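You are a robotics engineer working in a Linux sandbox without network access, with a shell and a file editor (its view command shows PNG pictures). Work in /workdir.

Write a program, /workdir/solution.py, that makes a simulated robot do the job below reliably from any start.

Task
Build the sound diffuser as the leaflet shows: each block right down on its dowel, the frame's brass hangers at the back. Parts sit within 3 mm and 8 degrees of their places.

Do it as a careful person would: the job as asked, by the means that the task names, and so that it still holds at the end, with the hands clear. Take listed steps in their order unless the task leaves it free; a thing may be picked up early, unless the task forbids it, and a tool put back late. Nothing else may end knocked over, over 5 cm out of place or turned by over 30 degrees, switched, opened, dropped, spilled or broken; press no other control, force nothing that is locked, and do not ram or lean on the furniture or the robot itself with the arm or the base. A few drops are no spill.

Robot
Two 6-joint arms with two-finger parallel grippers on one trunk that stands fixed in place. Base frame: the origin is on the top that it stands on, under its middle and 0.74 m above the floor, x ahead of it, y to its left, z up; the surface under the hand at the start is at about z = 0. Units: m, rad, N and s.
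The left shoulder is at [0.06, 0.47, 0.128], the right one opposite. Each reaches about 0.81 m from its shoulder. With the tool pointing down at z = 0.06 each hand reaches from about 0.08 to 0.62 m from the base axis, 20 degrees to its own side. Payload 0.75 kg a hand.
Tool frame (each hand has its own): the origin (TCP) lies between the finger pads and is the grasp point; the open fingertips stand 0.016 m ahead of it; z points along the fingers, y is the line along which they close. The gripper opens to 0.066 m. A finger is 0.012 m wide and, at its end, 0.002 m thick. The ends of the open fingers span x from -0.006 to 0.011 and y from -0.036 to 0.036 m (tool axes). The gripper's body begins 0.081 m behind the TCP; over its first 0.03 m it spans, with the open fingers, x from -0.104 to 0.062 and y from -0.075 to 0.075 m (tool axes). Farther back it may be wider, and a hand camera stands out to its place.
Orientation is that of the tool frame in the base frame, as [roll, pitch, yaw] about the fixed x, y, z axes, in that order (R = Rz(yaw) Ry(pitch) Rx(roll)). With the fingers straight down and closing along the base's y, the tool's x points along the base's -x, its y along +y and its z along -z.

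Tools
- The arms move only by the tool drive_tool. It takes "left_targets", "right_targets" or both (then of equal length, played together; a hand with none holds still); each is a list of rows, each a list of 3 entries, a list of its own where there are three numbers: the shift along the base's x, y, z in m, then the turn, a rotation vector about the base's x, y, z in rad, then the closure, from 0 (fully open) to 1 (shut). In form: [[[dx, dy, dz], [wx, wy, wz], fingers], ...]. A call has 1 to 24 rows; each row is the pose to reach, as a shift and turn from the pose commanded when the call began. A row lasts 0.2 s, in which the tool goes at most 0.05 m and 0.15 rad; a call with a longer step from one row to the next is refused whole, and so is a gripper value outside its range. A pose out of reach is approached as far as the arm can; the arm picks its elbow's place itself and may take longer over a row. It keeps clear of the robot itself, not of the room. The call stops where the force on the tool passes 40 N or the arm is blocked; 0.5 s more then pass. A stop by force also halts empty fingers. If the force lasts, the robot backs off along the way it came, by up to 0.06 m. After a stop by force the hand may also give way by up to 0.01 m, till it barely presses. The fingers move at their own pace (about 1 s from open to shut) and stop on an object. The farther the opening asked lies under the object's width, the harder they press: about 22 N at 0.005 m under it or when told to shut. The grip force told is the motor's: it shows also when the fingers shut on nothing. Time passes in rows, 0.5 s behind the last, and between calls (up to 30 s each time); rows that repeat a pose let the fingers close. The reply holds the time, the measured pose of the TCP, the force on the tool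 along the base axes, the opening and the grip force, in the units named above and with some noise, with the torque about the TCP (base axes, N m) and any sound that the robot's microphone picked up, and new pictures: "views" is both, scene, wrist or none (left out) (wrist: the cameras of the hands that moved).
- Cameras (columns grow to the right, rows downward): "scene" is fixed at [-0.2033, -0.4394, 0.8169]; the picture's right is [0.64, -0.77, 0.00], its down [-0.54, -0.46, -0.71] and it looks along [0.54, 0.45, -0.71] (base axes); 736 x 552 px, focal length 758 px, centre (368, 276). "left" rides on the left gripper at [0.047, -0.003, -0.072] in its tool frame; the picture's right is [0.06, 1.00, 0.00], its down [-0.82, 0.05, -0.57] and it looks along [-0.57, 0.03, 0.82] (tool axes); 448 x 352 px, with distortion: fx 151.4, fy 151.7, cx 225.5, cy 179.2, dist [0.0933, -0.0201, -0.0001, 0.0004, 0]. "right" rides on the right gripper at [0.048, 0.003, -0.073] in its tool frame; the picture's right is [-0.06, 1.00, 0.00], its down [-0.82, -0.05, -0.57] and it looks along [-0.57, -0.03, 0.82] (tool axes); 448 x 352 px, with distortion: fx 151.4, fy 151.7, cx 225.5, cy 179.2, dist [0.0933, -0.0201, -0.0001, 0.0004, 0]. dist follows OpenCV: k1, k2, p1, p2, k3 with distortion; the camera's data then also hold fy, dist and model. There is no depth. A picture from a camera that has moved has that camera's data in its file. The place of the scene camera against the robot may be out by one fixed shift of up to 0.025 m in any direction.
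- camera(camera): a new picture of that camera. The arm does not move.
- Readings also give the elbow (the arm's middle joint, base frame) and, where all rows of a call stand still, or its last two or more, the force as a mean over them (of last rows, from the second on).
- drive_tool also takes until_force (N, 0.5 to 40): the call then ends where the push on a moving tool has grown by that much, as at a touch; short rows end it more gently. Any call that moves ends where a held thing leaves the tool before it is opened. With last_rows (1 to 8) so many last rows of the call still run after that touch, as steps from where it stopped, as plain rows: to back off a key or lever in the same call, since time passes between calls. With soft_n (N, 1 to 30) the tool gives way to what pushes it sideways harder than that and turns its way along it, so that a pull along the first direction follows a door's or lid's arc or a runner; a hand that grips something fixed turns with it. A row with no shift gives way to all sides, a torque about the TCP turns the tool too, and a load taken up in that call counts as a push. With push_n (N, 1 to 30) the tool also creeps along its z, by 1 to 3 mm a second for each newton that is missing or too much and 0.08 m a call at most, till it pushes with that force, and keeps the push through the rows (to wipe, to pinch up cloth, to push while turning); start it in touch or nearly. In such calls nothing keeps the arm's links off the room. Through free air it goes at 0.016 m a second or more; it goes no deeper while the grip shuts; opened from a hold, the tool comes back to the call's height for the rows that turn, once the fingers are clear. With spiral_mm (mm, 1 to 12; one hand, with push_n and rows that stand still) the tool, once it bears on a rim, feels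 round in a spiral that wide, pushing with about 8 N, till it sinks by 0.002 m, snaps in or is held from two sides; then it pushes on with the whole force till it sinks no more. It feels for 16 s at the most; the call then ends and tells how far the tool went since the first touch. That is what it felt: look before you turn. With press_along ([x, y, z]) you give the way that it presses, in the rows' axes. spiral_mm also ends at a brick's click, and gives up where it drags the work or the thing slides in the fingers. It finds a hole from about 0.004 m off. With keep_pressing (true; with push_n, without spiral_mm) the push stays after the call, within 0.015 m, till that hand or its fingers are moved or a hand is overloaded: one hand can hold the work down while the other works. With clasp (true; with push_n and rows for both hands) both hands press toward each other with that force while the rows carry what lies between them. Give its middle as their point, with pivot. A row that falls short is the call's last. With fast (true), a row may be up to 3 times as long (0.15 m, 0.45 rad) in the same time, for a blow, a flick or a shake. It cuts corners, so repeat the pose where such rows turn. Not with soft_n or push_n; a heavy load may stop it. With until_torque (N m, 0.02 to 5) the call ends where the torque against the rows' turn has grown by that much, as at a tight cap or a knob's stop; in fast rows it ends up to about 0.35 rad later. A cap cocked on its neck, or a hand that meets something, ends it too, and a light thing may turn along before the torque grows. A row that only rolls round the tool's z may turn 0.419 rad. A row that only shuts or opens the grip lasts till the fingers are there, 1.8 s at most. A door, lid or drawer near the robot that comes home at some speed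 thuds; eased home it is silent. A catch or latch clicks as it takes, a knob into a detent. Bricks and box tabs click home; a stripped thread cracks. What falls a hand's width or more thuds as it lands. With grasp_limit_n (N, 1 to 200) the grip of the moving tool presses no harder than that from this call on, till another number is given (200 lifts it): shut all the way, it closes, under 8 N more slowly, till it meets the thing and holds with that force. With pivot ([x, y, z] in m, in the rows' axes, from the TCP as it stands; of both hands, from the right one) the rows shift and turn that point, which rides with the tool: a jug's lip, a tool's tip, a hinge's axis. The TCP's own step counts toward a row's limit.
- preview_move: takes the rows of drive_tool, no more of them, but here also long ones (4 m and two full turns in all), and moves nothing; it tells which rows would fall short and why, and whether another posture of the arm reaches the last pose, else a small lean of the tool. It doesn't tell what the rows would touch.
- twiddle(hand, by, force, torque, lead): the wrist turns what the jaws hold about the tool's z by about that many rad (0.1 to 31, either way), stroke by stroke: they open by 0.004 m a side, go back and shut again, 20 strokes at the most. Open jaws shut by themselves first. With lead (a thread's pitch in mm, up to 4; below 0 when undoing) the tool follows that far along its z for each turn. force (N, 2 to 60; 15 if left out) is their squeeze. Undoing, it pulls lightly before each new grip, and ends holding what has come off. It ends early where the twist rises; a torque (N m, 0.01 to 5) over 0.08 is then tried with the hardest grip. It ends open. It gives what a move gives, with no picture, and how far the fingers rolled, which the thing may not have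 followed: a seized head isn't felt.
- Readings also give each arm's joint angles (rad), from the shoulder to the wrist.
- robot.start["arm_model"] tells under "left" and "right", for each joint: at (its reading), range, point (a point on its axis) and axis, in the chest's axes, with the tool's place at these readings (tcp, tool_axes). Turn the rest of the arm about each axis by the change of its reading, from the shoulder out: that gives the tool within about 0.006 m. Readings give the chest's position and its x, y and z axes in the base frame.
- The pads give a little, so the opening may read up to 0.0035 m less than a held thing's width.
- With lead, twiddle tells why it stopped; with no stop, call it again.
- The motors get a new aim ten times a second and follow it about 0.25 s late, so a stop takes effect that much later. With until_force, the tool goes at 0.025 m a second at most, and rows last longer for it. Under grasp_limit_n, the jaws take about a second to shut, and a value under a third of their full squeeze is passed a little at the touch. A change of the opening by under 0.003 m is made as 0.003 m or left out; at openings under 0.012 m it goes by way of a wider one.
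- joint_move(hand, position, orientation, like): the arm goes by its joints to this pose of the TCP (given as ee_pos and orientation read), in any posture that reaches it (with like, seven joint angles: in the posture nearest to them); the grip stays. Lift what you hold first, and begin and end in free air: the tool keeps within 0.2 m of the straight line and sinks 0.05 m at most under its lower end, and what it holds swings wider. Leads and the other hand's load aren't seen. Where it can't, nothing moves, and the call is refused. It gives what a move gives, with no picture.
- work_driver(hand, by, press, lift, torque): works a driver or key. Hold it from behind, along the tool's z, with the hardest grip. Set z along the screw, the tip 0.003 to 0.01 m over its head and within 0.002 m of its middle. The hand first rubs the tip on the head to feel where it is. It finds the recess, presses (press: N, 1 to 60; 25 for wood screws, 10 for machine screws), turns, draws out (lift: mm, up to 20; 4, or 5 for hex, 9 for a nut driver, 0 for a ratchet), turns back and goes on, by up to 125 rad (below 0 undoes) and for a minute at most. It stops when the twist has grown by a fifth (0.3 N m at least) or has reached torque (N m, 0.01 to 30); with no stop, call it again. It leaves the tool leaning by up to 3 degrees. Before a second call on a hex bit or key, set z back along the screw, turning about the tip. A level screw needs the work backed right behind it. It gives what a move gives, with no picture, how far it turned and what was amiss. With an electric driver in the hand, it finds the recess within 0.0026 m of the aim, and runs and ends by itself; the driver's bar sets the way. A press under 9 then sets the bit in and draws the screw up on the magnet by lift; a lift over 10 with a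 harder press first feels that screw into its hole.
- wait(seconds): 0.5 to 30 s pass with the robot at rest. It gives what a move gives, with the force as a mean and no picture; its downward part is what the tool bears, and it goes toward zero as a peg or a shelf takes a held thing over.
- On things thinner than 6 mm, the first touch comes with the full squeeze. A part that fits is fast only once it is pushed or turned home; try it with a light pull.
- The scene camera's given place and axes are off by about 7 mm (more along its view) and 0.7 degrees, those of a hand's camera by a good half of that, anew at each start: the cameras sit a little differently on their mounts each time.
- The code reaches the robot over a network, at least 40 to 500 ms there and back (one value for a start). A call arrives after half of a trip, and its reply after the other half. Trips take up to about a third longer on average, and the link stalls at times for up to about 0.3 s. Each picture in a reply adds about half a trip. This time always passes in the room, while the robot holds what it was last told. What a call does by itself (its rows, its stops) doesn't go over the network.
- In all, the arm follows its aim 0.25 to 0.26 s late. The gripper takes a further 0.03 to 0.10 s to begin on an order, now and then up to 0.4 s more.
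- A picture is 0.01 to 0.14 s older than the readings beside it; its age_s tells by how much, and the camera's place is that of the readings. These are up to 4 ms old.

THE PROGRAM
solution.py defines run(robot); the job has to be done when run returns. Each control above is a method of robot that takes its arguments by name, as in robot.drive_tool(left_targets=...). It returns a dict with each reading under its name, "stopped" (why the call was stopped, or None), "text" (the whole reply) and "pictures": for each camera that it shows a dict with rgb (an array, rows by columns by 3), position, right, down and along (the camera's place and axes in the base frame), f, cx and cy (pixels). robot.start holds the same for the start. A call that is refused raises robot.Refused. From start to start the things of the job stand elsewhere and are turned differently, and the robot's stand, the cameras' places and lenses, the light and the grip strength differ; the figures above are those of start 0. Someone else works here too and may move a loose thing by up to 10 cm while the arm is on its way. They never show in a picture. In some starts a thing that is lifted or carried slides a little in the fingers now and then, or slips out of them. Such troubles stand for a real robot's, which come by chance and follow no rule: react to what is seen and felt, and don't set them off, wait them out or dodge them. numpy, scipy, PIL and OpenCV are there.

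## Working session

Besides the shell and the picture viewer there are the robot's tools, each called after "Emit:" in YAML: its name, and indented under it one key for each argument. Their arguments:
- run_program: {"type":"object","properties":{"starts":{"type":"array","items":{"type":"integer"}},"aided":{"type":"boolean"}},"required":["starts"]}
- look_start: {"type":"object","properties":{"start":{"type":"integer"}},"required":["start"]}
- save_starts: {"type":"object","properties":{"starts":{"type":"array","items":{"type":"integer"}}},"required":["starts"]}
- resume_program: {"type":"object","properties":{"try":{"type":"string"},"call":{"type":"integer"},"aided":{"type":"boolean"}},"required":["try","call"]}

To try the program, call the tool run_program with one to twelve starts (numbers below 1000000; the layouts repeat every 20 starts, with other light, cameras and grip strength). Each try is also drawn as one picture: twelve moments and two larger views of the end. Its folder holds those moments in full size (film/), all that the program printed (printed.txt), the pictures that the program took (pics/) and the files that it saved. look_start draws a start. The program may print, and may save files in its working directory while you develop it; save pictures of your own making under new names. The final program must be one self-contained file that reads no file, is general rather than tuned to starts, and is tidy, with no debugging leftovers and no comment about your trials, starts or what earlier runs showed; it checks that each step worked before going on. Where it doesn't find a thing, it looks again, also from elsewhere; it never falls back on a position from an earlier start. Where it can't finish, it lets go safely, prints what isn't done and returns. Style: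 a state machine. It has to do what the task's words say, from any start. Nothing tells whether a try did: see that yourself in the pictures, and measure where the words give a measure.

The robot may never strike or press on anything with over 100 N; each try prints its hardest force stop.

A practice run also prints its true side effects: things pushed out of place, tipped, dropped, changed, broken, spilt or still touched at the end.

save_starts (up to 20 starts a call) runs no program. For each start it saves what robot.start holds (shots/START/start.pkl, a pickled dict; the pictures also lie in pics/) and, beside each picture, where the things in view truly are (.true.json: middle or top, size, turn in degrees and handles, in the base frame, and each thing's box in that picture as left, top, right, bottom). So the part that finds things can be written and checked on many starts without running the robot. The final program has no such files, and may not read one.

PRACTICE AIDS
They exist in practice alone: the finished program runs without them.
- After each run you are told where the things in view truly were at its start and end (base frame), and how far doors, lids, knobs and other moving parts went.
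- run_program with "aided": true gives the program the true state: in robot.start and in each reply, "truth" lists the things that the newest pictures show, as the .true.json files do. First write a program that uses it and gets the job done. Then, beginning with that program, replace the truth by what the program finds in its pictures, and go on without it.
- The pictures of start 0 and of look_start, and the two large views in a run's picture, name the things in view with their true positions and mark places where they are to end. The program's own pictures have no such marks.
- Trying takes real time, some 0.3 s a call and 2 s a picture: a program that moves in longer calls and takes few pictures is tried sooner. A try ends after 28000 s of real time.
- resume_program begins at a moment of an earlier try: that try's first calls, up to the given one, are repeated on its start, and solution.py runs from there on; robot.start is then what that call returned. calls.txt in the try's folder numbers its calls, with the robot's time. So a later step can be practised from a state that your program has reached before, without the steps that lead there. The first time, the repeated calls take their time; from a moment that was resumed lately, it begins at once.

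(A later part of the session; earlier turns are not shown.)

```bash
cd /workdir && sed -n 1,620p solution.py
```

```text
"""Builds the sound diffuser: eighteen blocks go on the dowels of a frame, shortest first.

The arms' readings are only roughly true, so all fine work is done by sight. Each picture of a hand
camera is matched against the edges of the frame, the blocks and the fingers, and one Kalman filter
keeps the places of the things together with the errors of the arms and of the cameras' mounts.
"""
import contextlib
import itertools

import cv2
import numpy as np
from scipy.spatial.transform import Rotation

# The kinds of block in the order of the leaflet's steps, and its view from above (back row first).
SHORT, MEDIUM, LONG, EXTRA = range(4)
NAMES = ("short", "medium", "long", "extra long")
LENGTHS = (0.030, 0.055, 0.080, 0.105)
LEAFLET = ((EXTRA, MEDIUM, LONG, SHORT, EXTRA, MEDIUM),
           (SHORT, LONG, EXTRA, MEDIUM, SHORT, LONG),
           (MEDIUM, EXTRA, SHORT, LONG, MEDIUM, SHORT))

# Colours: those of the four kinds (bare wood looks like a short block), then the frame's, then any.
WOOD, GREY, ANY = SHORT, 4, 5

# Sizes of the parts in m. The frame's x runs along its rows, its y towards the hangers.
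HALF, BEVEL = 0.019, 0.00015
PITCH = 0.0391
FRAME_OUTER = np.array([0.1299, 0.0711])
FRAME_INNER = np.array([0.1180, 0.0593])
FLOOR_Z, RIM_Z = 0.015, 0.025
DOWEL, DOWEL_RADIUS = 0.016, 0.0038
TRAY_Z = 0.004

# The outline of a finger in tool axes, y counted from its pad: knuckle, both corners of the tip, root.
FINGER = np.array([[0.0174, 0.0212, -0.0277], [0.0087, 0.0002, 0.0179],
                   [-0.0011, -0.0002, 0.0169], [-0.0243, 0.0063, -0.0453]])
PAD = np.array([0.003, 0.0, 0.008])     # the middle of the pads' touch on a block
FULL_OPENING = 0.066

DEG = np.pi / 180
UP = np.array([0.0, 0.0, 1.0])


# ---------------------------------------------------------------- poses

def turn(vector):
    """The rotation matrix of a rotation vector."""
    return cv2.Rodrigues(np.asarray(vector, float))[0]


def pose(rotation=None, place=None):
    matrix = np.eye(4)
    if rotation is not None:
        matrix[:3, :3] = rotation
    if place is not None:
        matrix[:3, 3] = place
    return matrix


def upright(x, y, z, yaw):
    return pose(turn(UP * yaw), (x, y, z))


def inverse(matrix):
    return pose(matrix[:3, :3].T, -matrix[:3, :3].T @ matrix[:3, 3])


def carry(matrix, points):
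    return points @ matrix[:3, :3].T + matrix[:3, 3]


def nudged(matrix, step):
    """The pose shifted by step[:3] and turned about its own origin by step[3:]."""
    return pose(turn(step[3:]) @ matrix[:3, :3], matrix[:3, 3] + step[:3])


def shifted(matrix, shift):
    return pose(None, shift) @ matrix


def raised(matrix, height):
    return shifted(matrix, UP * height)


def gap(goal, matrix):
    """The step by which matrix has to be nudged to become goal."""
    spin = Rotation.from_matrix(goal[:3, :3] @ matrix[:3, :3].T).as_rotvec()
    return np.r_[goal[:3, 3] - matrix[:3, 3], spin]


def apart(first, second, lever):
    """How far two poses lie apart. A turn counts by what it moves the end of a lever."""
    step = gap(first, second)
    return max(length(step[:3]), length(step[3:]) * lever)


def yaw_of(matrix):
    return np.arctan2(matrix[1, 0] - matrix[0, 1], matrix[0, 0] + matrix[1, 1])


def tilt_of(matrix):
    return np.arccos(np.clip(matrix[2, 2], -1, 1))


def wrapped(angle, period=2 * np.pi):
    return (angle + period / 2) % period - period / 2


def length(vectors):
    return np.linalg.norm(vectors, axis=-1)


def pairs(items):
    return list(zip(items, items[1:]))


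def unit(vectors):
    return vectors / (length(vectors)[..., None] + 1e-12)


def spread(shift, spin):
    """Six standard deviations of a pose from those of its place and of its turn."""
    return np.r_[np.broadcast_to(shift, 3), np.broadcast_to(spin, 3)]


def twist_map(axes, origin):
    """Maps a step in these axes and about this origin to a step in base axes about the base's origin."""
    matrix = np.zeros((6, 6))
    matrix[:3, :3] = matrix[3:, 3:] = axes
    matrix[:3, 3:] = np.cross(origin, axes.T).T
    return matrix


# ---------------------------------------------------------------- the things

def along(start, end, count):
    """Points spread over a line, clear of its ends, and the line's direction at each."""
    start, end = np.asarray(start, float), np.asarray(end, float)
    shares = (np.arange(count)[:, None] + 1) / (count + 1)
    return start + shares * (end - start), np.tile(unit(end - start), (count, 1))


def box(half_x, half_y, bottom, top):
    return np.array([-half_x, -half_y, bottom]), np.array([half_x, half_y, top])


def lattice(*ranges):
    return np.array(list(itertools.product(*(np.linspace(*each) for each in ranges))))


def box_edges(low, high, spacing):
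    """Points on the twelve edges of a box, with the edge's direction and its two faces' normals."""
    points, directions, normals = [], [], []
    for axis in range(3):
        others = [other for other in range(3) if other != axis]
        count = max(3, round((high[axis] - low[axis]) / spacing))
        for signs in itertools.product((-1, 1), repeat=2):
            start, end = np.array(low), np.array(high)
            for other, sign in zip(others, signs):
                start[other] = end[other] = high[other] if sign > 0 else low[other]
            line = along(start, end, count)
            points.append(line[0])
            directions.append(line[1])
            normals.append(np.tile(np.eye(3)[others] * np.array(signs)[:, None], (count, 1, 1)))
    return np.vstack(points), np.vstack(directions), np.vstack(normals)


class Thing:
    """A rigid thing. Its pose is kept in the axes of its parent: the base (None), the frame or an arm."""

    def __init__(self):
        self.local = None       # None while its place is not known
        self.parent = None
        self.slot = None        # its six numbers in the filter
        self.match = None       # the share of its edges found in the last picture; None if out of view

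    @property
    def pose(self):
        return self.local if self.parent is None else self.parent.pose @ self.local

    @property
    def place(self):
        return self.pose[:3, 3]

    @property
    def parts(self):
        """The thing with all that sits in it."""
        return [self]

    def steps(self, sizes):
        """Three shifts and three turns of these sizes in the parent's axes. A held thing turns about the pads."""
        steps = np.diag(sizes)
        if isinstance(self.parent, Arm):
            steps[3:, :3] = np.cross(steps[3:, 3:], self.local[:3, 3] - PAD)
        return steps


class Fixture(Thing):
    """Something that only stands in the way."""
    colour = ANY

    def __init__(self, local, *boxes):
        super().__init__()
        self.local, self.boxes = local, boxes


class Block(Thing):
    """A block. Its origin is the mouth of its hole, and z runs up its length."""

    def __init__(self, kind):
        super().__init__()
        self.kind = self.colour = kind
        self.length = LENGTHS[kind]
        self.boxes = [box(HALF - BEVEL, HALF - BEVEL, BEVEL, self.length - BEVEL)]
        self.edges = box_edges(*self.boxes[0], 0.004)[:2]

    @property
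    def middle(self):
        return carry(self.pose, UP * self.length / 2)

    def flipped(self, at):
        """The pose in which the block fills the same place with its ends swapped."""
        return at @ pose(turn((np.pi, 0, 0)), UP * self.length)

    def marks(self):
        """Few points for a coarse search: on the edges, and on the faces with their normals and colours."""
        low, high = self.boxes[0]
        points, normals = [], []
        for axis, sign in itertools.product(range(3), (-1, 1)):
            for shares in itertools.product((0.2, 0.8), repeat=2):
                points.append(low + (high - low) * np.insert(shares, axis, (sign + 1) / 2))
                normals.append(np.eye(3)[axis] * sign)
        return box_edges(low, high, 0.016), (np.array(points), np.array(normals), np.full(len(points), self.kind))


CELLS = list(itertools.product(range(3), range(6)))


def cell_place(cell):
    """The foot of a cell's dowel in the frame's axes."""
    return np.array([(cell[1] - 2.5) * PITCH, (1 - cell[0]) * PITCH, FLOOR_Z])


def rectangle(half, z, spacing):
    corners = [(half[0] * x, half[1] * y, z) for x, y in ((-1, -1), (1, -1), (1, 1), (-1, 1), (-1, -1))]
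    lines = [along(a, b, round(length(np.subtract(b, a)) / spacing)) for a, b in zip(corners, corners[1:])]
    return np.vstack([line[0] for line in lines]), np.vstack([line[1] for line in lines])


class Frame(Thing):
    """The frame. Its origin lies on the table under the middle of the dowels."""
    colour = GREY

    def __init__(self):
        super().__init__()
        self.seated = {}
        (a, b), (c, d) = FRAME_OUTER, FRAME_INNER
        self.boxes = [(np.array(low), np.array(high)) for low, high in (
            ((-a, -b, 0), (a, b, FLOOR_Z)), ((-a, -b, 0), (a, -d, RIM_Z)), ((-a, d, 0), (a, b, RIM_Z)),
            ((-a, -b, 0), (-c, b, RIM_Z)), ((c, -b, 0), (a, b, RIM_Z)))]
        rings = [rectangle(half, z, 0.006) for half, z in (
            (FRAME_OUTER, RIM_Z), (FRAME_INNER, RIM_Z), (FRAME_INNER, FLOOR_Z))]
        self.edges = np.vstack([ring[0] for ring in rings]), np.vstack([ring[1] for ring in rings])
        angles = np.arange(32) * np.pi / 16
        circle = np.c_[np.cos(angles), np.sin(angles), 0 * angles]
        self.dowel = np.vstack([circle * DOWEL_RADIUS, circle * DOWEL_RADIUS + UP * (DOWEL - 0.0017),
                                circle * (DOWEL_RADIUS - 0.0007) + UP * DOWEL])

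    @property
    def parts(self):
        return [self, *self.seated.values()]

    def marks(self):
        """Like a block's marks, and with the tops of the blocks that the frame holds."""
        rings = [rectangle(FRAME_OUTER, RIM_Z, 0.015), rectangle(FRAME_INNER, RIM_Z, 0.02)]
        points = list(rectangle((FRAME_OUTER + FRAME_INNER) / 2, RIM_Z, 0.04)[0])
        colours = [GREY] * len(points)
        for cell in CELLS:
            foot, block = cell_place(cell), self.seated.get(cell)
            if block:
                ring = rectangle((HALF, HALF), block.length, 0.02)
                rings.append((ring[0] + foot, ring[1]))
                points += list(ring[0] * (0.6, 0.6, 1) + foot)
                colours += [block.kind] * len(ring[0])
            else:
                points += [foot + UP * (DOWEL - 0.002)] * 3 + [foot + (0.014, 0.014, 0)]
                colours += [WOOD] * 3 + [GREY]
        lines = np.vstack([ring[0] for ring in rings]), np.vstack([ring[1] for ring in rings])
        return ((*lines, np.tile(UP, (len(lines[0]), 2, 1))),
                (np.array(points), np.tile(UP, (len(points), 1)), np.array(colours)))


def cast(things, origin, targets):
    """Casts rays through the targets. Gives for each ray the share of the way to its first hit, the
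    number of the thing that it hits (or -1) and a label of the face."""
    nearest = np.full(len(targets), np.inf)
    owners = np.full(len(targets), -1)
    faces = np.zeros(len(targets), int)
    rays = targets - origin
    directions = unit(rays)
    for number, thing in enumerate(things):
        back = inverse(thing.pose)
        start = carry(back, origin)
        for low, high in thing.boxes:
            middle = ((low + high) / 2 - start) @ back[:3, :3]
            near = np.flatnonzero((directions @ middle) ** 2 > middle @ middle - length(high - low) ** 2 / 4)
            local = rays[near] @ back[:3, :3].T + 1e-12
            first, second = (low - start) / local, (high - start) / local
            entries = np.minimum(first, second)
            entry, axis = entries.max(1), entries.argmax(1)
            hit = (entry > 0) & (entry < np.maximum(first, second).min(1)) & (entry < nearest[near])
            near, entry, axis = near[hit], entry[hit], axis[hit]
            plane = np.where(start[axis] < low[axis], low[axis], high[axis])
            nearest[near], owners[near] = entry, number
            faces[near] = (number + 1) * 100000 + axis * 10000 + np.round(plane * 1e4).astype(int)
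    return nearest, owners, faces


def distance(points, at, boxes):
    """The least distance of the points from boxes that are given in the axes of a pose; below 0 inside."""
    low, high = np.transpose(boxes, (1, 0, 2))
    beyond = abs(carry(inverse(at), points)[:, None] - (low + high) / 2) - (high - low) / 2
    return (length(np.maximum(beyond, 0)) + np.minimum(beyond.max(-1), 0)).min()


# ---------------------------------------------------------------- pictures

def within(value, low, high, softness):
    """1 between the bounds, falling softly to 0 outside them."""
    return np.clip(1 - np.maximum(low - value, value - high) / softness, 0, 1)


def table_colour(rgb):
    """The colour of the bare table in a picture that shows much of it."""
    pixels = cv2.blur(rgb.astype(np.float32), (3, 3)).reshape(-1, 3) + 4
    red, blue = np.log(pixels[:, 0] / pixels[:, 1]), np.log(pixels[:, 2] / pixels[:, 1])
    bright = (pixels[:, 1] > np.percentile(pixels[:, 1], 60)) & (red > -0.1) & (red < 0.4) & (blue > -0.75)
    return np.median(pixels[bright & (blue < np.percentile(blue[bright], 70))], axis=0)


class Picture:
    """A hand camera's picture with its lens, its edge strengths and a map of each colour."""

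    def __init__(self, data, table):
        raw = data["rgb"].astype(np.float32)
        self.rgb = cv2.GaussianBlur(raw, (0, 0), 0.6)
        self.size = np.array(raw.shape[1::-1])
        self.focal = np.array([data["f"], data.get("fy", data["f"])])
        self.centre = np.array([data["cx"], data["cy"]])
        self.lens = np.array(data.get("dist", np.zeros(5)))
        smooth = cv2.GaussianBlur(raw, (0, 0), 1.0) + 4
        relative = np.log(smooth / table)
        red, blue = relative[..., 0] - relative[..., 1], relative[..., 2] - relative[..., 1]
        value = np.exp(relative[..., 1])
        shade = np.maximum(0, 0.65 - value)     # bare wood is warmer in the shade
        self.colours = np.dstack([
            within(red, -0.07, 0.09 + 0.45 * shade, 0.06) * within(blue, -0.32, 0.02, 0.07)
            * within(value, 0.2, 9, 0.1),
            within(red, 0.26, 2, 0.1) * within(blue, -2, -0.2, 0.14),
            within(red, -3, -0.4, 0.15),
            within(red, 0.08, 0.5, 0.08) * within(blue, -0.2, 0.2, 0.12) * within(value, 0, 0.6, 0.15),
            within(red, -0.25, 0.02, 0.06) * within(blue, 0.1, 0.5, 0.07),
            np.ones_like(red)]).astype(np.float32)
        self.scale = (np.sqrt(cv2.GaussianBlur(raw.mean(2), (0, 0), 2.5) + 10) * 1.2).astype(np.float32)
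        self.table = within(red, -0.07, 0.09, 0.06) * within(blue, -0.3, 0.04, 0.07) * within(value, 0.35, 9, 0.1)
        self.brass = within(red, -0.02, 0.3, 0.08) * within(blue, -3, -0.45, 0.15)
        self.paper = within(red, -0.25, 0.0, 0.06) * within(blue, 0.1, 0.5, 0.07) * within(value, 0.6, 9, 0.1)
        self.edge_maps = {}
        self.covered = np.zeros(raw.shape[:2], np.uint8)
        self.camera = np.eye(4)

    def project(self, points):
        """The pixels of points in base axes, and whether they lie in the picture."""
        local = (points - self.camera[:3, 3]) @ self.camera[:3, :3]
        depth = np.maximum(local[..., 2], 1e-4)
        x, y = local[..., 0] / depth, local[..., 1] / depth
        square = np.minimum(x * x + y * y, 3.2)
        k1, k2, p1, p2, k3 = self.lens
        radial = 1 + square * (k1 + square * (k2 + square * k3))
        pixels = np.stack([x * radial + 2 * p1 * x * y + p2 * (square + 2 * x * x),
                           y * radial + p1 * (square + 2 * y * y) + 2 * p2 * x * y], -1) * self.focal + self.centre
        return pixels, (square < 3.2) & (pixels > 3).all(-1) & (pixels < self.size - 4).all(-1)

    def at(self, image, pixels, *channel):
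        """The values of a map at the nearest pixels."""
        index = (np.clip(pixels, 0, self.size - 1) + 0.5).astype(int)
        return image[(index[..., 1], index[..., 0], *channel)]

    def across(self, points, directions):
        """For points on edges: pixel, whether it is in view, and the edge's normal in the picture."""
        pixels, inside = self.project(points)
        tangents = unit(self.project(points + directions * 1e-4)[0] - pixels)
        return pixels, inside, np.stack([-tangents[..., 1], tangents[..., 0]], -1)

    def peaks(self, pixels, normals, reach):
        """Looks across edges. Gives for each the offsets (px) and the strengths (0 to 1) of the steps."""
        offsets = np.arange(-np.ceil(reach) - 2, np.ceil(reach) + 2.1, 0.5)
        line = pixels[:, None] + offsets[:, None] * normals[:, None]
        sideways = (normals[:, ::-1] * (1, -1))[:, None]
        profile = sum(cv2.remap(self.rgb, (line + k * sideways).astype(np.float32), None, cv2.INTER_LINEAR,
                                borderMode=cv2.BORDER_REPLICATE) for k in (-1, 0, 1)) / 3
        step = length(profile[:, 4:] + profile[:, 3:-1] - profile[:, 1:-3] - profile[:, :-4]) / 2
        before, here, after = step[:, :-2], step[:, 1:-1], step[:, 2:]
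        fine = np.clip(0.25 * (before - after) / (before - 2 * here + after - 1e-6), -0.3, 0.3)
        contrast = here / self.at(self.scale, line[:, 3:-3])
        strength = np.where((here > before) & (here >= after), contrast ** 3 / (contrast ** 3 + 0.8), 0)
        return offsets[3:-3] + fine, strength

    def strength(self, pixels, normals, blur):
        """How much of an edge with the given normal there is near each pixel (0 to 1)."""
        if blur not in self.edge_maps:
            dx, dy = (cv2.Sobel(self.rgb, -1, *order) / self.scale[..., None] / 4 for order in ((1, 0), (0, 1)))
            xx, yy, xy = (dx * dx).sum(2), (dy * dy).sum(2), (dx * dy).sum(2)
            tensor = np.dstack([xx - yy, 2 * xy]) / (xx + yy + 1)[..., None]
            self.edge_maps[blur] = cv2.GaussianBlur(tensor, (0, 0), blur) * blur
        tensor, x, y = self.at(self.edge_maps[blur], pixels), normals[..., 0], normals[..., 1]
        return np.clip(1.6 * (tensor[..., 0] * (x * x - y * y) + tensor[..., 1] * 2 * x * y), 0, 1)

    def spots(self):
        """The pixels of small spots that are lighter and warmer than what lies round them."""
        warmth = np.log(self.rgb + 4) @ np.array([2, 0, -1], np.float32)
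        peak = cv2.GaussianBlur(warmth, (0, 0), 1.5) - cv2.medianBlur(cv2.GaussianBlur(warmth, (0, 0), 4.0), 5)
        return np.argwhere((peak == cv2.dilate(peak, np.ones((9, 9)))) & (peak > 0.05))[:, ::-1]

    def cover(self, outline):
        """Marks what lies behind an outline of points in base axes as hidden."""
        points = np.vstack([np.linspace(a, b, 12) for a, b in zip(outline, outline[1:])])
        pixels, inside = self.project(points)
        pixels = pixels[inside]
        side = 0 if pixels[0, 0] < self.centre[0] else self.size[0]
        bottom = self.size[1]
        polygon = np.vstack([(side, pixels[0, 1]), pixels, (pixels[-1, 0], bottom), (side, bottom)])
        cv2.fillPoly(self.covered, [polygon.round().astype(np.int32)], 1)
        cv2.polylines(self.covered, [polygon.round().astype(np.int32)], True, 1, 9)


class Edges:
    """Points on the visible edges of one thing, and the steps in the picture near each."""

    def __init__(self, thing, picture, points, pixels, normals, sides):
        self.thing, self.pixels, self.normals, self.sides = thing, pixels, normals, sides
        slopes = np.stack([((picture.project(points + axis * 1e-5)[0] - pixels) * normals).sum(1) * 1e5
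                           for axis in np.eye(3)], -1)
        self.rows = np.c_[slopes, np.cross(points, slopes)]
        self.middle = points.mean(0)
        self.offsets = self.strengths = self.motion = self.doubt = None

    def measure(self, picture, reach):
        self.offsets, self.strengths = picture.peaks(self.pixels, self.normals, reach)
        for sign, colours in zip((-1, 1), self.sides):
            beside = self.pixels[:, None] + (self.offsets + 2.2 * sign)[..., None] * self.normals[:, None]
            self.strengths = self.strengths * (0.3 + 0.7 * picture.at(picture.colours, beside, colours[:, None]))

    def nearest(self, expected, width):
        """The mean offset of the steps near the expected offsets, and how sure each is (0 to 1)."""
        weights = self.strengths * np.exp(-0.5 * ((self.offsets - expected[:, None]) / width[:, None]) ** 2)
        total = weights.sum(1)
        return (weights * self.offsets).sum(1) / (total + 1e-9), total / (total + 0.15)

    def match(self):
        """The share of the points that lie on a step of the right colours."""
        return np.minimum(1, 2.5 * (self.strengths * (abs(self.offsets) < 1.0)).max(1)).mean()


def plain_edges(thing, things, picture, held):
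    """The points on a thing's edges that the picture should show, clear of all other edges."""
    eye = picture.camera[:3, 3]
    points, directions = carry(thing.pose, thing.edges[0]), thing.edges[1] @ thing.pose[:3, :3].T
    pixels, keep, normals = picture.across(points, directions)
    keep &= length(np.cross(unit(points - eye), directions)) > 0.12
    if not held:
        keep &= picture.at(picture.covered, pixels) == 0
    points, directions, pixels, normals = points[keep], directions[keep], pixels[keep], normals[keep]
    sideways = unit(np.cross(points - eye, directions)) * 1e-4
    sideways /= ((picture.project(points + sideways)[0] - pixels) * normals).sum(1)[:, None]
    targets = points + np.array([-2.6, -0.05, 0.05, 2.6])[:, None, None] * sideways
    shares, owners, faces = (part.reshape(4, -1) for part in cast(things, eye, targets.reshape(-1, 3)))
    keep = ((faces[0] == faces[1]) & (faces[2] == faces[3]) & (faces[1] != faces[2])
            & (abs(shares[1:3].min(0) - 1) < 0.01) & (owners[1:3] == things.index(thing)).any(0))
    colours = np.array([other.colour for other in things] + [ANY])
    return points[keep], pixels[keep], normals[keep], colours[owners[1:3, keep]]


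def dowel_edges(frame, things, picture):
    """The points on the outlines of the free dowels that the picture should show."""
    feet = np.array([cell_place(cell) for cell in CELLS])
    points = carry(frame.pose, feet[:, None] + frame.dowel)
    pixels, inside = picture.project(points)
    lean = pixels[:, -32:].mean(1) - pixels[:, :32].mean(1)
    angles = np.arctan2(lean[:, 1], lean[:, 0])[:, None] + np.arange(8) * np.pi / 4
    normals = np.stack([np.cos(angles), np.sin(angles)], -1)
    index = np.arange(len(feet))[:, None], np.einsum("dkc,dvc->dkv", normals, pixels).argmax(2)
    points, pixels, normals = points[index].reshape(-1, 3), pixels[index].reshape(-1, 2), normals.reshape(-1, 2)
    keep = inside[index].ravel() & (picture.at(picture.covered, pixels) == 0)
    keep &= cast(things, picture.camera[:3, 3], points)[0] > 0.995
    return points[keep], pixels[keep], normals[keep], np.tile([[WOOD], [ANY]], keep.sum())


def finger_outlines(opening, points=FINGER):
    """The outlines of both fingers in tool axes."""
    return [(points + (0, opening / 2, 0)) * (1, sign, 1) for sign in (-1, 1)]


def finger_lines(arm):
    """Points on the outlines of an arm's fingers, and the outline's direction at each, in base axes."""
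    lines = [along(outline[k], outline[k + 1], count) for outline in finger_outlines(arm.opening)
             for k, count in enumerate((16, 3, 20))]
    points, directions = (np.vstack(part) for part in zip(*lines))
    return carry(arm.pose, points), directions @ arm.pose[:3, :3].T


def finger_edges(arm, picture):
    points, directions = finger_lines(arm)
    pixels, keep, normals = picture.across(points, directions)
    return points[keep], pixels[keep], normals[keep], np.full((2, keep.sum()), ANY)


# ---------------------------------------------------------------- the arms

JOINTS = [0, 1, 3, 4, 5, 6]     # of the seven readings, those that move
# What is expected of the numbers behind the joints' trailing (see Arm.trailing), and their standard deviations.
TRAIL = np.r_[np.zeros(6), (2.3, 2.5, 4.5, 2.2, 2.8, 2.2), (23, 5), (48, 10, 50, 30), (0, 0, -5, 0, 0, 0)] * 1e-3
TRAIL_DOUBT = np.r_[np.full(6, 6), (1, 2, 2, 1, 1, 1), (8, 8), (20, 30, 25, 35), (3, 3, 4, 10, 10, 10)] * 1e-3
SCATTER = spread(0.0006, 0.002)     # how far from its command the tool happens to land
IDLE = np.array([0.0007, 0.001, 0.001, 0.0012, 0.001, 0.0025])  # smaller turns of a joint are left out
DOWN = np.diag([-1.0, 1.0, -1.0])
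WRIST = 0.2                     # from the wrist to the TCP
FOLDED, REACH = 0.175, 0.594    # from the shoulder to the wrist: the least, and short of a straight elbow


def pointing(yaw, lean):
    """The tool pointing down, but leaning so that its camera goes down and outwards."""
    return turn(UP * yaw) @ turn((0, -lean, 0)) @ DOWN


def wrist_of(tool):
    return tool[:3, 3] - WRIST * tool[:3, 2]


class Arm:
    """One arm: its chain, its readings, and what the filter has learnt of their errors."""
    parent = None

    def __init__(self, name, start):
        self.name = name
        model, chest = start["arm_model"][name], np.array(start["chest position"])
        self.zero = np.array(model["at"])[JOINTS]
        self.limits = np.array(model["range"])[JOINTS] + (0.1, -0.1)
        self.limits[3], self.limits[4, 0] = (-2.5, 2.5), 0.14       # the wrist must not flip over
        self.dead_ends = []             # places of the wrist at which the arm has got no further
        self.points = np.array(model["point"])[JOINTS] + chest
        self.axes = unit(np.array(model["axis"])[JOINTS])
        self.home = pose(Rotation.from_matrix(np.array(model["tool_axes"]).T).as_matrix(), model["tcp"] + chest)
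        self.shoulder = self.points[1]
        self.side = np.sign(self.shoulder[1])
        self.bound = abs(self.shoulder[1]) + 0.06       # how far out to its side the elbow may go
        self.errors = np.zeros(9)       # six offsets of the joints, and the sag of three under their load
        self.slack = np.zeros(6)        # what these leave unexplained near the present pose
        self.mount = None               # the camera in tool axes
        self.table = None               # the table's colour to this camera
        self.slots = None
        self.registered = False         # whether its camera has seen the frame
        self.joints = self.zero
        self.opening = FULL_OPENING
        self.force = np.zeros(3)
        self.pose = np.eye(4)
        self.read(start)
        self.command = self.chain(self.joints)[0]       # the pose that the robot was last told
        if length(gap(pose(DOWN), self.command)[3:]) < 0.08:
            self.command[:3, :3] = DOWN
        self.closure = 0.0
        self.trail, self.trail_covariance = TRAIL, np.diag(TRAIL_DOUBT ** 2)
        self.heading = np.zeros(6)      # the way that each joint went last; 0 if it was left idle
        self.way = None                 # the postures at which the last move began and was to end

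    def chain(self, joints):
        """The tool's pose as the joints' readings give it, and how it changes with each joint."""
        link, axes, points = np.eye(4), [], []
        for axis, point, angle in zip(self.axes, self.points, joints - self.zero):
            axes.append(link[:3, :3] @ axis)
            points.append(carry(link, point))
            rotation = turn(axis * angle)
            link = link @ pose(rotation, point - rotation @ point)
        tool = link @ self.home
        return tool, np.r_[np.cross(axes, tool[:3, 3] - points).T, np.transpose(axes)]

    def loads(self, joints):
        """Maps the errors to the joints: each has an offset, and three sag with their lever."""
        levers = self.chain(joints)[1][2]
        return np.c_[np.eye(6), np.diag(levers)[:, [1, 2, 4]]]

    def true_chain(self, joints):
        """The tool's true pose at these readings, and how it changes with each joint."""
        tool, jacobian = self.chain(joints + self.loads(joints) @ self.errors)
        return nudged(tool, self.slack), jacobian

    def solve(self, goal, joints, chain):
        """The joints near the given ones at which a chain puts the tool at the goal, or None."""
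        for _ in range(25):
            tool, jacobian = chain(joints)
            step = gap(goal, tool)
            if abs(step).max() < 2e-6:
                return joints
            change = np.linalg.solve(jacobian.T @ jacobian + 1e-6 * np.eye(6), jacobian.T @ step)
            joints = joints + change * min(1, 0.5 / abs(change).max())
        return None

    def stretch(self, goal):
        """How far the wrist is from the shoulder with the tool at the goal."""
        return length(wrist_of(goal) - self.shoulder)

    def elbow_out(self, joints):
        """How far out to the arm's side its elbow is."""
        rotation = turn(self.axes[0] * (joints - self.zero)[0]) @ turn(self.axes[1] * (joints - self.zero)[1])
        return (self.shoulder + rotation @ (self.points[2] - self.shoulder))[1] * self.side

    def posture(self, goal, joints=None):
        """The readings at which the tool truly is at the goal, elbow up, or None if it can't get there."""
        if self.stretch(goal) > REACH:
            return None
```

```bash
cd /workdir && sed -n 620,1100p solution.py
```

```text
            return None
        bound = self.bound if joints is None else max(self.bound, self.elbow_out(joints))
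        if joints is None:
            bearings = [np.arctan2(*(wrist_of(tool) - self.shoulder)[1::-1]) for tool in (self.home, goal)]
            swing = bearings[1] - bearings[0]
            roll = yaw_of(goal @ pose(self.home[:3, :3].T)) - swing
            joints = np.array([self.zero[0] + swing * np.sign(self.axes[0, 2]), 0.2, 1.4, 0.0, 1.5,
                               wrapped(self.zero[5] + roll * np.sign(self.axes[5, 2]))]).clip(*self.limits.T)
        low, high = np.minimum(self.limits[:, 0], joints), np.maximum(self.limits[:, 1], joints)
        joints = self.solve(goal, joints, self.true_chain)
        if joints is None or (joints < low).any() or (joints > high).any():
            return None
        return joints if self.elbow_out(joints) <= bound else None

    def line(self, goal, joints):
        """The postures on a straight way from the given one to the goal, or None."""
        start, path = self.true_chain(joints)[0], [joints]
        step = gap(goal, start)
        count = int(length(step[:3]) / 0.015 + length(step[3:]) / 0.2) + 1
        for share in np.arange(1, count + 1) / count:
            path.append(self.posture(nudged(start, step * share), path[-1]))
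            if path[-1] is None:
                return None

    def cramped(self, path, margin):
        """Whether a path of postures is missing, or comes within a margin of where the wrist would flip over."""
        return path is None or min(self.limits[3, 1] - abs(path[:, 3]).max(),
                                   path[:, 4].min() - self.limits[4, 0]) < margin

    def mark_dead_end(self):
        self.dead_ends.append(wrist_of(self.pose))

    def shuns(self, *tools):
        """Whether one of these poses is near a dead end."""
        return any(length(wrist_of(tool) - place) < 0.045 for tool in tools for place in self.dead_ends)

    def traces(self, goals):
        """Whether the tool can go straight from each of the goals to the next."""
        path = [self.posture(goals[0])]
        for goal in goals[1:]:
            path = None if path is None or path[-1] is None else self.line(goal, path[-1])
        return path is not None

    def trailing(self, joints, heading):
        """Maps the trail's numbers to how far each joint stays behind its command: a fixed part, friction,
        more friction and sag with the joint's lever, and an offset of the commanded pose as a whole."""
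        tool, jacobian = self.chain(joints)
        levers, offset = np.diag(jacobian[2]), np.linalg.pinv(jacobian, 1e-3)
        return np.c_[np.eye(6), np.diag(heading), (abs(levers) * heading)[:, 1:3], levers[:, 1:5],
                     offset[:, :3], offset[:, 3:] @ tool[:3, :3]]

    def command_for(self, joints, heading=np.zeros(6)):
        """The command that takes the arm to a posture; with no heading it holds it there without a push."""
        return self.chain(joints + self.trailing(joints, heading) @ self.trail)[0]

    def commands(self, path, speed):
        """The poses to command row by row along a path of postures. The arm starts and ends gently, and
        each joint is led by as much as it trails."""
        tools = [self.chain(joints)[0] for joints in path]
        times = np.r_[0, np.cumsum([apart(a, b, 0.3) for a, b in pairs(tools)])] / speed
        count = int(times[-1] + min(2.0, np.sqrt(3 * times[-1]))) + 1
        paces = np.minimum(np.minimum(np.arange(count), np.arange(count)[::-1]) + 1, 3)
        before, poses, idle = path[0], [], np.ptp(path, axis=0) < IDLE
        path, self.heading = np.where(idle, path[0], path), np.zeros(6)
        for time in np.cumsum(paces) / paces.sum() * times[-1]:
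            joints = np.array([np.interp(time, times, column) for column in path.T])
            moved = abs(joints - before) > 4e-4
            self.heading = np.where(moved, np.sign(joints - before), self.heading)
            before = np.where(moved, joints, before)
            poses.append(self.command_for(joints, self.heading))
        return poses

    def doubt_command(self):
        """Allows for the robot's commanded pose having come apart from the one kept here."""
        self.trail_covariance[-6:, -6:] += np.diag(spread(0.008, 0.02) ** 2)

    def halted(self):
        """Takes in that the robot has given up its command and holds the arm where it is."""
        self.command = self.command_for(self.joints)
        self.doubt_command()

    def miss(self):
        """How far from its aim the last move has ended."""
        return apart(self.chain(self.way[1])[0], self.chain(self.joints)[0], WRIST)

    def learn_trail(self):
        """Learns how the joints trail from where the last move has ended. It must have ended freely."""
        start, goal = self.way
        way, moved = length(goal - start), self.heading != 0
        if self.miss() > 0.008:
            self.doubt_command()
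        self.trail_covariance[:6, :6] += np.eye(6) * min(0.002, 0.002 * way) ** 2
        landing = np.linalg.pinv(self.chain(goal)[1], 1e-3) * SCATTER
        noise = (landing @ landing.T + np.eye(6) * min(0.003, 0.001 + 0.004 * way) ** 2)[np.ix_(moved, moved)]
        rows = self.trailing(goal, self.heading)[moved]
        gain = self.trail_covariance @ rows.T @ np.linalg.inv(rows @ self.trail_covariance @ rows.T + noise)
        self.trail = self.trail + gain @ np.clip((goal - self.joints)[moved], -0.08, 0.08)
        self.trail_covariance -= gain @ rows @ self.trail_covariance

    def read(self, reply):
        told = pose(Rotation.from_euler("xyz", reply[self.name + "_orientation"]).as_matrix(),
                    reply[self.name + "_ee_pos"])
        coarse = np.array(reply[self.name + "_joint angles"])[JOINTS]
        tool, jacobian = self.chain(coarse)
        weights = 1 / spread(1e-4, 6e-4)
        self.joints = coarse + np.linalg.lstsq(np.r_[jacobian * weights[:, None], np.eye(6) / 1e-3],
                                               np.r_[gap(told, tool) * weights, np.zeros(6)], rcond=None)[0]
        self.opening = reply[self.name + "_opening"]
        self.force = np.array(reply[self.name + "_contact_force"])
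        if self.mount is None:
            data = reply["pictures"][self.name]
            axes = Rotation.from_matrix(np.array([data["right"], data["down"], data["along"]]).T).as_matrix()
            self.mount = inverse(told) @ pose(axes, data["position"])
        self.refresh()

    def refresh(self):
        self.pose = self.true_chain(self.joints)[0]

    @property
    def camera(self):
        return self.pose @ self.mount


# ---------------------------------------------------------------- the filter

SLACK = spread(0.0011, 0.2 * DEG)
SURE = 0.62                     # a thing is where it is thought to be if that share of its edges shows


def agreement(found):
    """The share of all these edges' points that the picture shows. Very few points count for less."""
    counts = np.array([len(edges.rows) for edges in found])
    return counts @ [edges.match() for edges in found] / max(counts.sum(), 20)


class Model:
    """All that is known of the arms and the things, with one covariance of its errors."""

    def __init__(self, arms):
        self.arms = arms
        self.frame = Frame()
        self.blocks = [Block(kind) for row in LEAFLET for kind in row]
        self.fixtures = [Fixture(pose(), box(0.05, 0.05, 0, 0.12), box(0.03, 0.03, 0, 0.3))] + [
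            Fixture(upright(*arm.shoulder[:2], 0, 0), box(0.1, 0.1, 0, 0.02), box(0.055, 0.055, 0, 0.17))
            for arm in arms]
        self.covariance = np.zeros((0, 0))
        for thing in [self.frame] + self.blocks:
            thing.slot = self.new_slot(np.zeros(6))
        for arm in arms:
            view = arm.mount[:3, 2]
            arm.slots = self.new_slot([0.025] * 6 + [0.02] * 3), self.new_slot(SLACK), self.new_slot(
                spread(0.003, 0.4 * DEG))
            shift = arm.slots[2][:3]
            self.covariance[np.ix_(shift, shift)] += np.outer(view, view) * 0.007 ** 2

    @property
    def things(self):
        """The things whose place is known."""
        return [thing for thing in [self.frame] + self.blocks if thing.local is not None]

    @property
    def lost(self):
        return [block for block in self.blocks if block.local is None]

    @property
    def loose(self):
        """The blocks that are known to be neither in the frame nor in a hand."""
        return [block for block in self.blocks if block.local is not None and block.parent is None]

    def new_slot(self, deviations):
        count = len(self.covariance)
        self.covariance = np.pad(self.covariance, (0, len(deviations)))
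        slot = np.arange(count, len(self.covariance))
        self.covariance[slot, slot] = np.square(deviations)
        return slot

    def put(self, thing, parent, local, deviations):
        """Enters a thing at a pose in its parent's axes, and forgets what was known of it."""
        self.covariance[thing.slot] = 0
        self.covariance[:, thing.slot] = 0
        self.covariance[thing.slot, thing.slot] = np.square(deviations)
        thing.parent, thing.local = parent, local

    def seat(self, block, cell, at):
        """Enters a block as sitting in a cell of the frame, at a pose in base axes."""
        self.put(block, self.frame, inverse(self.frame.pose) @ at, spread(0.001, 1 * DEG))
        self.frame.seated[cell] = block

    def lose(self, block):
        self.put(block, None, None, np.zeros(6))
        self.frame.seated = {cell: other for cell, other in self.frame.seated.items() if other is not block}

    def loosen(self, thing, deviations):
        steps = thing.steps(deviations)
        self.covariance[np.ix_(thing.slot, thing.slot)] += steps.T @ steps

    def read(self, reply):
        """Takes the arms' new readings. The slack fades with the way that an arm has gone."""
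        for arm in self.arms:
            before = arm.pose
            arm.read(reply)
            way = gap(arm.pose, before)
            kept = np.exp(-length(way[:3]) / 0.25 - length(way[3:]) / 2.0)
            slot = arm.slots[1]
            arm.slack = arm.slack * kept
            self.covariance[slot] *= kept
            self.covariance[:, slot] *= kept
            self.covariance[slot, slot] += (1 - kept ** 2) * SLACK ** 2
            arm.refresh()

    def motion(self, item):
        """Maps a change of the filter's numbers to the step of an arm's tool or of a thing."""
        matrix = np.zeros((6, len(self.covariance)))
        if isinstance(item, Arm):
            about = twist_map(np.eye(3), item.pose[:3, 3])
            matrix[:, item.slots[0]] = about @ item.true_chain(item.joints)[1] @ item.loads(item.joints)
            matrix[:, item.slots[1]] = about
        elif item.parent is None:
            matrix[:, item.slot] = twist_map(np.eye(3), item.place)
        else:
            matrix = self.motion(item.parent)
            matrix[:, item.slot] = twist_map(item.parent.pose[:3, :3], item.place)
        return matrix

    def saved(self):
        return ([(arm.errors, arm.slack, arm.mount) for arm in self.arms],
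                [(thing.parent, thing.local) for thing in [self.frame] + self.blocks], self.covariance.copy())

    def restore(self, saved, change=None):
        """Sets all estimates to saved ones, plus a change of the filter's numbers."""
        if change is None:
            change = np.zeros(len(self.covariance))
        for arm, (errors, slack, mount) in zip(self.arms, saved[0]):
            arm.errors, arm.slack = errors + change[arm.slots[0]], slack + change[arm.slots[1]]
            arm.mount = nudged(mount, change[arm.slots[2]])
            arm.refresh()
        for thing, (parent, local) in zip([self.frame] + self.blocks, saved[1]):
            thing.parent, thing.local = parent, None if local is None else nudged(local, change[thing.slot])
        self.covariance = saved[2].copy()

    def aim(self, arm, picture):
        """Gives the picture its camera's pose and marks what the hand hides."""
        picture.camera = arm.camera
        picture.covered[:] = 0
        picture.covered[-45:] = 1
        for outline in finger_outlines(arm.opening, np.vstack([FINGER[0] + (0, 0.05, 0), FINGER])):
            picture.cover(carry(arm.pose, outline))

    def seeing(self, arm):
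        """Like motion, for the arm's camera."""
        matrix = self.motion(arm)
        matrix[:, arm.slots[2]] = twist_map(arm.pose[:3, :3], arm.camera[:3, 3])
        return matrix

    def sight(self, arm, thing, seen):
        """Takes in that a search has seen a thing at a pose, as the camera's present place would have it."""
        corners = np.array(list(itertools.product(*zip(*thing.boxes[0]))))
        rays = unit(carry(inverse(arm.camera) @ seen, corners))
        saved, change = self.saved(), np.zeros(len(self.covariance))
        for _ in range(4):
            points = carry(thing.pose, corners)
            offsets = points - arm.camera[:3, 3]
            rows = np.vstack([(np.eye(3) - np.outer(unit(offset), unit(offset))) / length(offset)
                              @ np.c_[np.eye(3), np.cross(np.eye(3), point).T]
                              for offset, point in zip(offsets, points)]) @ (self.motion(thing) - self.seeing(arm))
            gains = [np.linalg.solve(rows @ self.covariance @ rows.T + noise ** 2 * np.eye(len(rows)),
                                     rows @ self.covariance).T for noise in (0.004, 0.025)]
            change = gains[0] @ ((rays @ arm.camera[:3, :3].T - unit(offsets)).ravel() + rows @ change)
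            self.restore(saved, change)
        self.covariance = self.covariance - gains[1] @ rows @ self.covariance

    def edges(self, arm, picture, subjects):
        """The edges that the picture should show of the subjects: things, or the arm for its fingers."""
        self.aim(arm, picture)
        things, found, seeing = self.things, [], self.seeing(arm)
        for subject in subjects:
            if subject is arm:
                parts = finger_edges(arm, picture)
            else:
                parts = plain_edges(subject, things, picture, subject.parent is arm)
            if subject is self.frame:
                more = dowel_edges(subject, things, picture)
                parts = [np.concatenate(pair, axis) for pair, axis in zip(zip(parts, more), (0, 0, 0, 1))]
            if len(parts[0]) >= 8:
                edges = Edges(subject, picture, *parts)
                edges.motion = self.motion(subject) - seeing
                rows = edges.rows @ edges.motion
                edges.doubt = np.sqrt(((rows @ self.covariance) * rows).sum(1))
                found.append(edges)
        return found

    def measured(self, arm, picture, subjects):
        """The subjects' edges with the steps that the picture shows right at them."""
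        found = self.edges(arm, picture, subjects)
        for edges in found:
            edges.measure(picture, 2)
        return found

    def support(self, arm, picture, thing):
        """How much the picture speaks for a thing's pose: edge points that show count for it, others against."""
        return sum(len(edges.rows) * (edges.match() - 0.4) for edges in self.measured(arm, picture, thing.parts))

    def fit(self, arm, picture, subjects, widest=6.0):
        """Moves the estimates till the subjects' edges lie on the picture's. The search across the edges
        narrows from their uncertainty to under a pixel. Gives the edges and the new covariance."""
        saved, count = self.saved(), len(self.covariance)
        change, gain = np.zeros(count), np.eye(count)
        for narrowing in ((1.3, 1.0, 0.75), (0.55, 0.4, 0.3), (0.2, 0.1, 0.0)):
            found, drawn = self.edges(arm, picture, subjects), change
            for edges in found:
                edges.doubt = np.minimum(edges.doubt, widest)
                edges.measure(picture, 2.5 + 2.5 * narrowing[0] * edges.doubt.max())
            for share in narrowing:
                information, pull = np.zeros((count, count)), np.zeros(count)
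                for edges in found:
                    expected = edges.rows @ (edges.motion @ (change - drawn))
                    width = np.hypot(0.6, share * edges.doubt)
                    offsets, sure = edges.nearest(expected, width)
                    weighted = edges.rows.T * (sure / (0.8 * width) ** 2)
                    own = weighted @ edges.rows
                    about = twist_map(np.eye(3), edges.middle)
                    damping = np.linalg.inv(np.eye(6) + own @ about * spread(0.00012, 0.08 * DEG) ** 2 @ about.T)
                    information += edges.motion.T @ damping @ own @ edges.motion
                    pull += edges.motion.T @ damping @ weighted @ (offsets - expected)
                gain = np.linalg.inv(np.eye(count) + self.covariance @ information)
                change = gain @ self.covariance @ (information @ change + pull)
            self.restore(saved, change)
        covariance = gain @ self.covariance
        return self.measured(arm, picture, subjects), (covariance + covariance.T) / 2

    def confirm(self, arm, picture, thing, widest):
        """Fits one thing alone, with all that sits in it. Gives the share of its edges that the picture shows."""
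        found, self.covariance = self.fit(arm, picture, [arm] if thing is arm else thing.parts, widest)
        return agreement(found)

    def watch(self, arm, picture):
        """Takes in a picture. Things that it does not show where they should be are left as they were."""
        subjects = [thing for thing in self.things if thing.parent in (None, self.frame, arm)]
        if arm.opening > 0.045 and not any(thing.parent is arm for thing in subjects):
            subjects.append(arm)
        tries, saved = [], self.saved()
        for looseness in (0, 3):
            self.restore(saved)
            self.covariance[arm.slots[1], arm.slots[1]] += (looseness * SLACK) ** 2
            before = self.saved()
            found, covariance = self.fit(arm, picture, subjects)
            share = agreement([edges for edges in found if arm not in (edges.thing, edges.thing.parent)])
            tries.append((share - 0.03 * looseness, before, self.saved(), found, covariance))
            if share > 0.7:
                break
        _, before, after, found, covariance = max(tries, key=lambda each: each[0])
        self.restore(after)
        framed = [edges for edges in found if self.frame in (edges.thing, edges.thing.parent)]
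        amiss = [edges for edges in found if edges.match() < 0.45 or edges in framed and agreement(framed) < 0.55]
        if amiss:
            self.restore(before)
            found, covariance = self.fit(arm, picture, [edges.thing for edges in found if edges not in amiss])
        self.covariance = covariance
        for thing in self.things:
            thing.match = None
        for edges in found + amiss:
            if edges.thing is not arm and len(edges.rows) >= 12:
                edges.thing.match = edges.match()
        self.frame.match = agreement(framed) if sum(len(edges.rows) for edges in framed) >= 40 else None
        return found + amiss


# ---------------------------------------------------------------- searching

def upright_poses(places, z, yaws):
    """A stack of upright poses: each of the places at each of the yaws."""
    poses = np.tile(np.array([upright(0, 0, z, yaw) for yaw in yaws]), (len(places), 1, 1))
    poses[:, :2, 3] = np.repeat(places, len(yaws), axis=0)
    return poses


def grid(middle, reach, step):
    offsets = np.arange(-reach, reach + step / 2, step)
    return np.stack(np.meshgrid(offsets, offsets), -1).reshape(-1, 2) + middle[:2]


def ratings(thing, poses, picture, blur, others=()):
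    """How well the picture's colours and edges agree with a thing at each of many poses (0 to 1)."""
    (points, directions, faces), (spots, normals, colours) = thing.marks()
    eye, result = picture.camera[:3, 3], np.zeros(len(poses))

    def shown(marks, pixels, inside):
        clear = cast(others, eye, marks.reshape(-1, 3))[0].reshape(inside.shape) > 1 if others else True
        return inside & clear & (picture.at(picture.covered, pixels) == 0)

    for first in range(0, len(poses), 2000):
        index = np.arange(first, min(first + 2000, len(poses)))
        axes, places = poses[index, :3, :3].transpose(0, 2, 1), poses[index, None, :3, 3]
        local_eye = (eye - places) @ poses[index, :3, :3]
        marks = spots @ axes + places
        pixels, inside = picture.project(marks)
        facing = np.maximum(0, (unit(local_eye - spots) * normals).sum(-1) - 0.1)
        weights = facing * shown(marks, pixels, inside)
        colour = (weights * picture.at(picture.colours, pixels, colours)).sum(1) / (
            0.8 * weights.sum(1) + 0.2 * facing.sum(1) + 1e-6)
        good = colour > 0.5
        marks = points @ axes[good] + places[good]
        pixels, inside, across = picture.across(marks, directions @ axes[good])
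        facing = (((local_eye[good] - points)[:, :, None] * faces).sum(-1) > 0).any(-1)
        weights = facing & shown(marks, pixels, inside)
        edge = (weights * picture.strength(pixels, across, blur)).sum(1) / (
            0.7 * weights.sum(1) + 0.3 * facing.sum(1) + 1e-6)
        result[index[good]] = colour[good] * edge
    return result


def polished(thing, start, picture, others, steps):
    """Climbs from a pose to the best rated one near it, by ever smaller random steps."""
    random, rating = np.random.default_rng(0), 0.0
    for scale, blur in ((1.0, 1.8), (0.7, 1.5), (0.4, 1.1), (0.2, 1.0)):
        moves = np.r_[np.zeros((1, 6)), random.normal(size=(200, 6)) @ steps * scale]
        poses = np.tile(start, (len(moves), 1, 1))
        poses[:, :3, :3] = Rotation.from_rotvec(moves[:, 3:]).as_matrix() @ start[:3, :3]
        poses[:, :3, 3] += moves[:, :3]
        rated = ratings(thing, poses, picture, blur, others)
        start, rating = poses[rated.argmax()], rated.max()
    return start, rating


def on_dowels(start, picture):
    """Moves a pose of the bare frame till its dowels lie on the small light spots near them."""
    feet = np.array([cell_place(cell) + UP * 0.011 for cell in CELLS])
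    firmness = np.diag(1 / spread(0.02, 0.06))
    for reach in (9, 9, 7, 5, 4, 3):
        points = carry(start, feet)
        pixels, inside = picture.project(points)
        offsets = picture.spots() - pixels[:, None]
        offsets = offsets[np.arange(len(feet)), length(offsets).argmin(1)]
        weights = inside * np.exp(-(length(offsets) / reach) ** 2)
        slopes = np.stack([picture.project(carry(nudged(start, step * 1e-5), feet))[0] - pixels
                           for step in np.eye(6)], -1) * 1e5
        start = nudged(start, np.linalg.lstsq(np.r_[(slopes * weights[:, None, None]).reshape(-1, 6), firmness],
                                              np.r_[(offsets * weights[:, None]).ravel(), np.zeros(6)], rcond=None)[0])
    return start


def best_poses(poses, rated, count, apart, least):
    """The best rated poses that lie apart from each other."""
    rated, best = rated.copy(), []
    while len(best) < count and len(rated) and rated.max() > least:
        best.append(poses[rated.argmax()])
        rated[length(poses[:, :3, 3] - best[-1][:3, 3]) < apart] = 0
    return best


def find_fingers(model, arm, picture):
    """Finds where the camera sits on the hand from the outline of the open fingers."""
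    picture.camera = arm.camera
    points, directions = finger_lines(arm)
    sideways, deep = np.arange(-0.009, 0.0091, 0.001), np.arange(-0.021, 0.0211, 0.0015)
    shifts = np.array(list(itertools.product(sideways, sideways, deep))) @ arm.mount[:3, :3].T
    pixels, _, normals = picture.across(points - (shifts @ arm.pose[:3, :3].T)[:, None], directions)
    arm.mount = nudged(arm.mount, np.r_[shifts[picture.strength(pixels, normals, 1.8).mean(1).argmax()], 0, 0, 0])
    model.confirm(arm, picture, arm, 1.5)


def frame_sightings(frame, picture, middle, reach, yaws, others):
    """The poses near the given place at which the picture may show the frame, the best first."""
    poses = upright_poses(grid(middle, reach, 0.006), 0, yaws)
    starts = best_poses(poses, ratings(frame, poses, picture, 2.5, others), 5, 0.02, 0.05)
    steps = np.diag(spread((0.004, 0.004, 0.009), 0.04))
    found = [polished(frame, start, picture, others, steps) for start in starts]
    found = [seen for seen, rating in sorted(found, key=lambda item: -item[1])[:3] if rating > 0.25]
    return found if frame.seated else found + [on_dowels(seen, picture) for seen in found]


def hanger_votes(frame, picture):
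    """How much brass the picture shows behind the frame's +y side and behind its -y side."""
    patch = np.array(list(itertools.product(np.arange(0.055, 0.095, 0.002), np.arange(0.074, 0.1, 0.002), [0.003])))
    votes = []
    for side in (1, -1):
        pixels, inside = picture.project(carry(frame.pose, np.r_[patch * (1, side, 1), patch * (-1, side, 1)]))
        votes.append((picture.at(picture.brass, pixels) * inside).mean())
    return np.array(votes)
```

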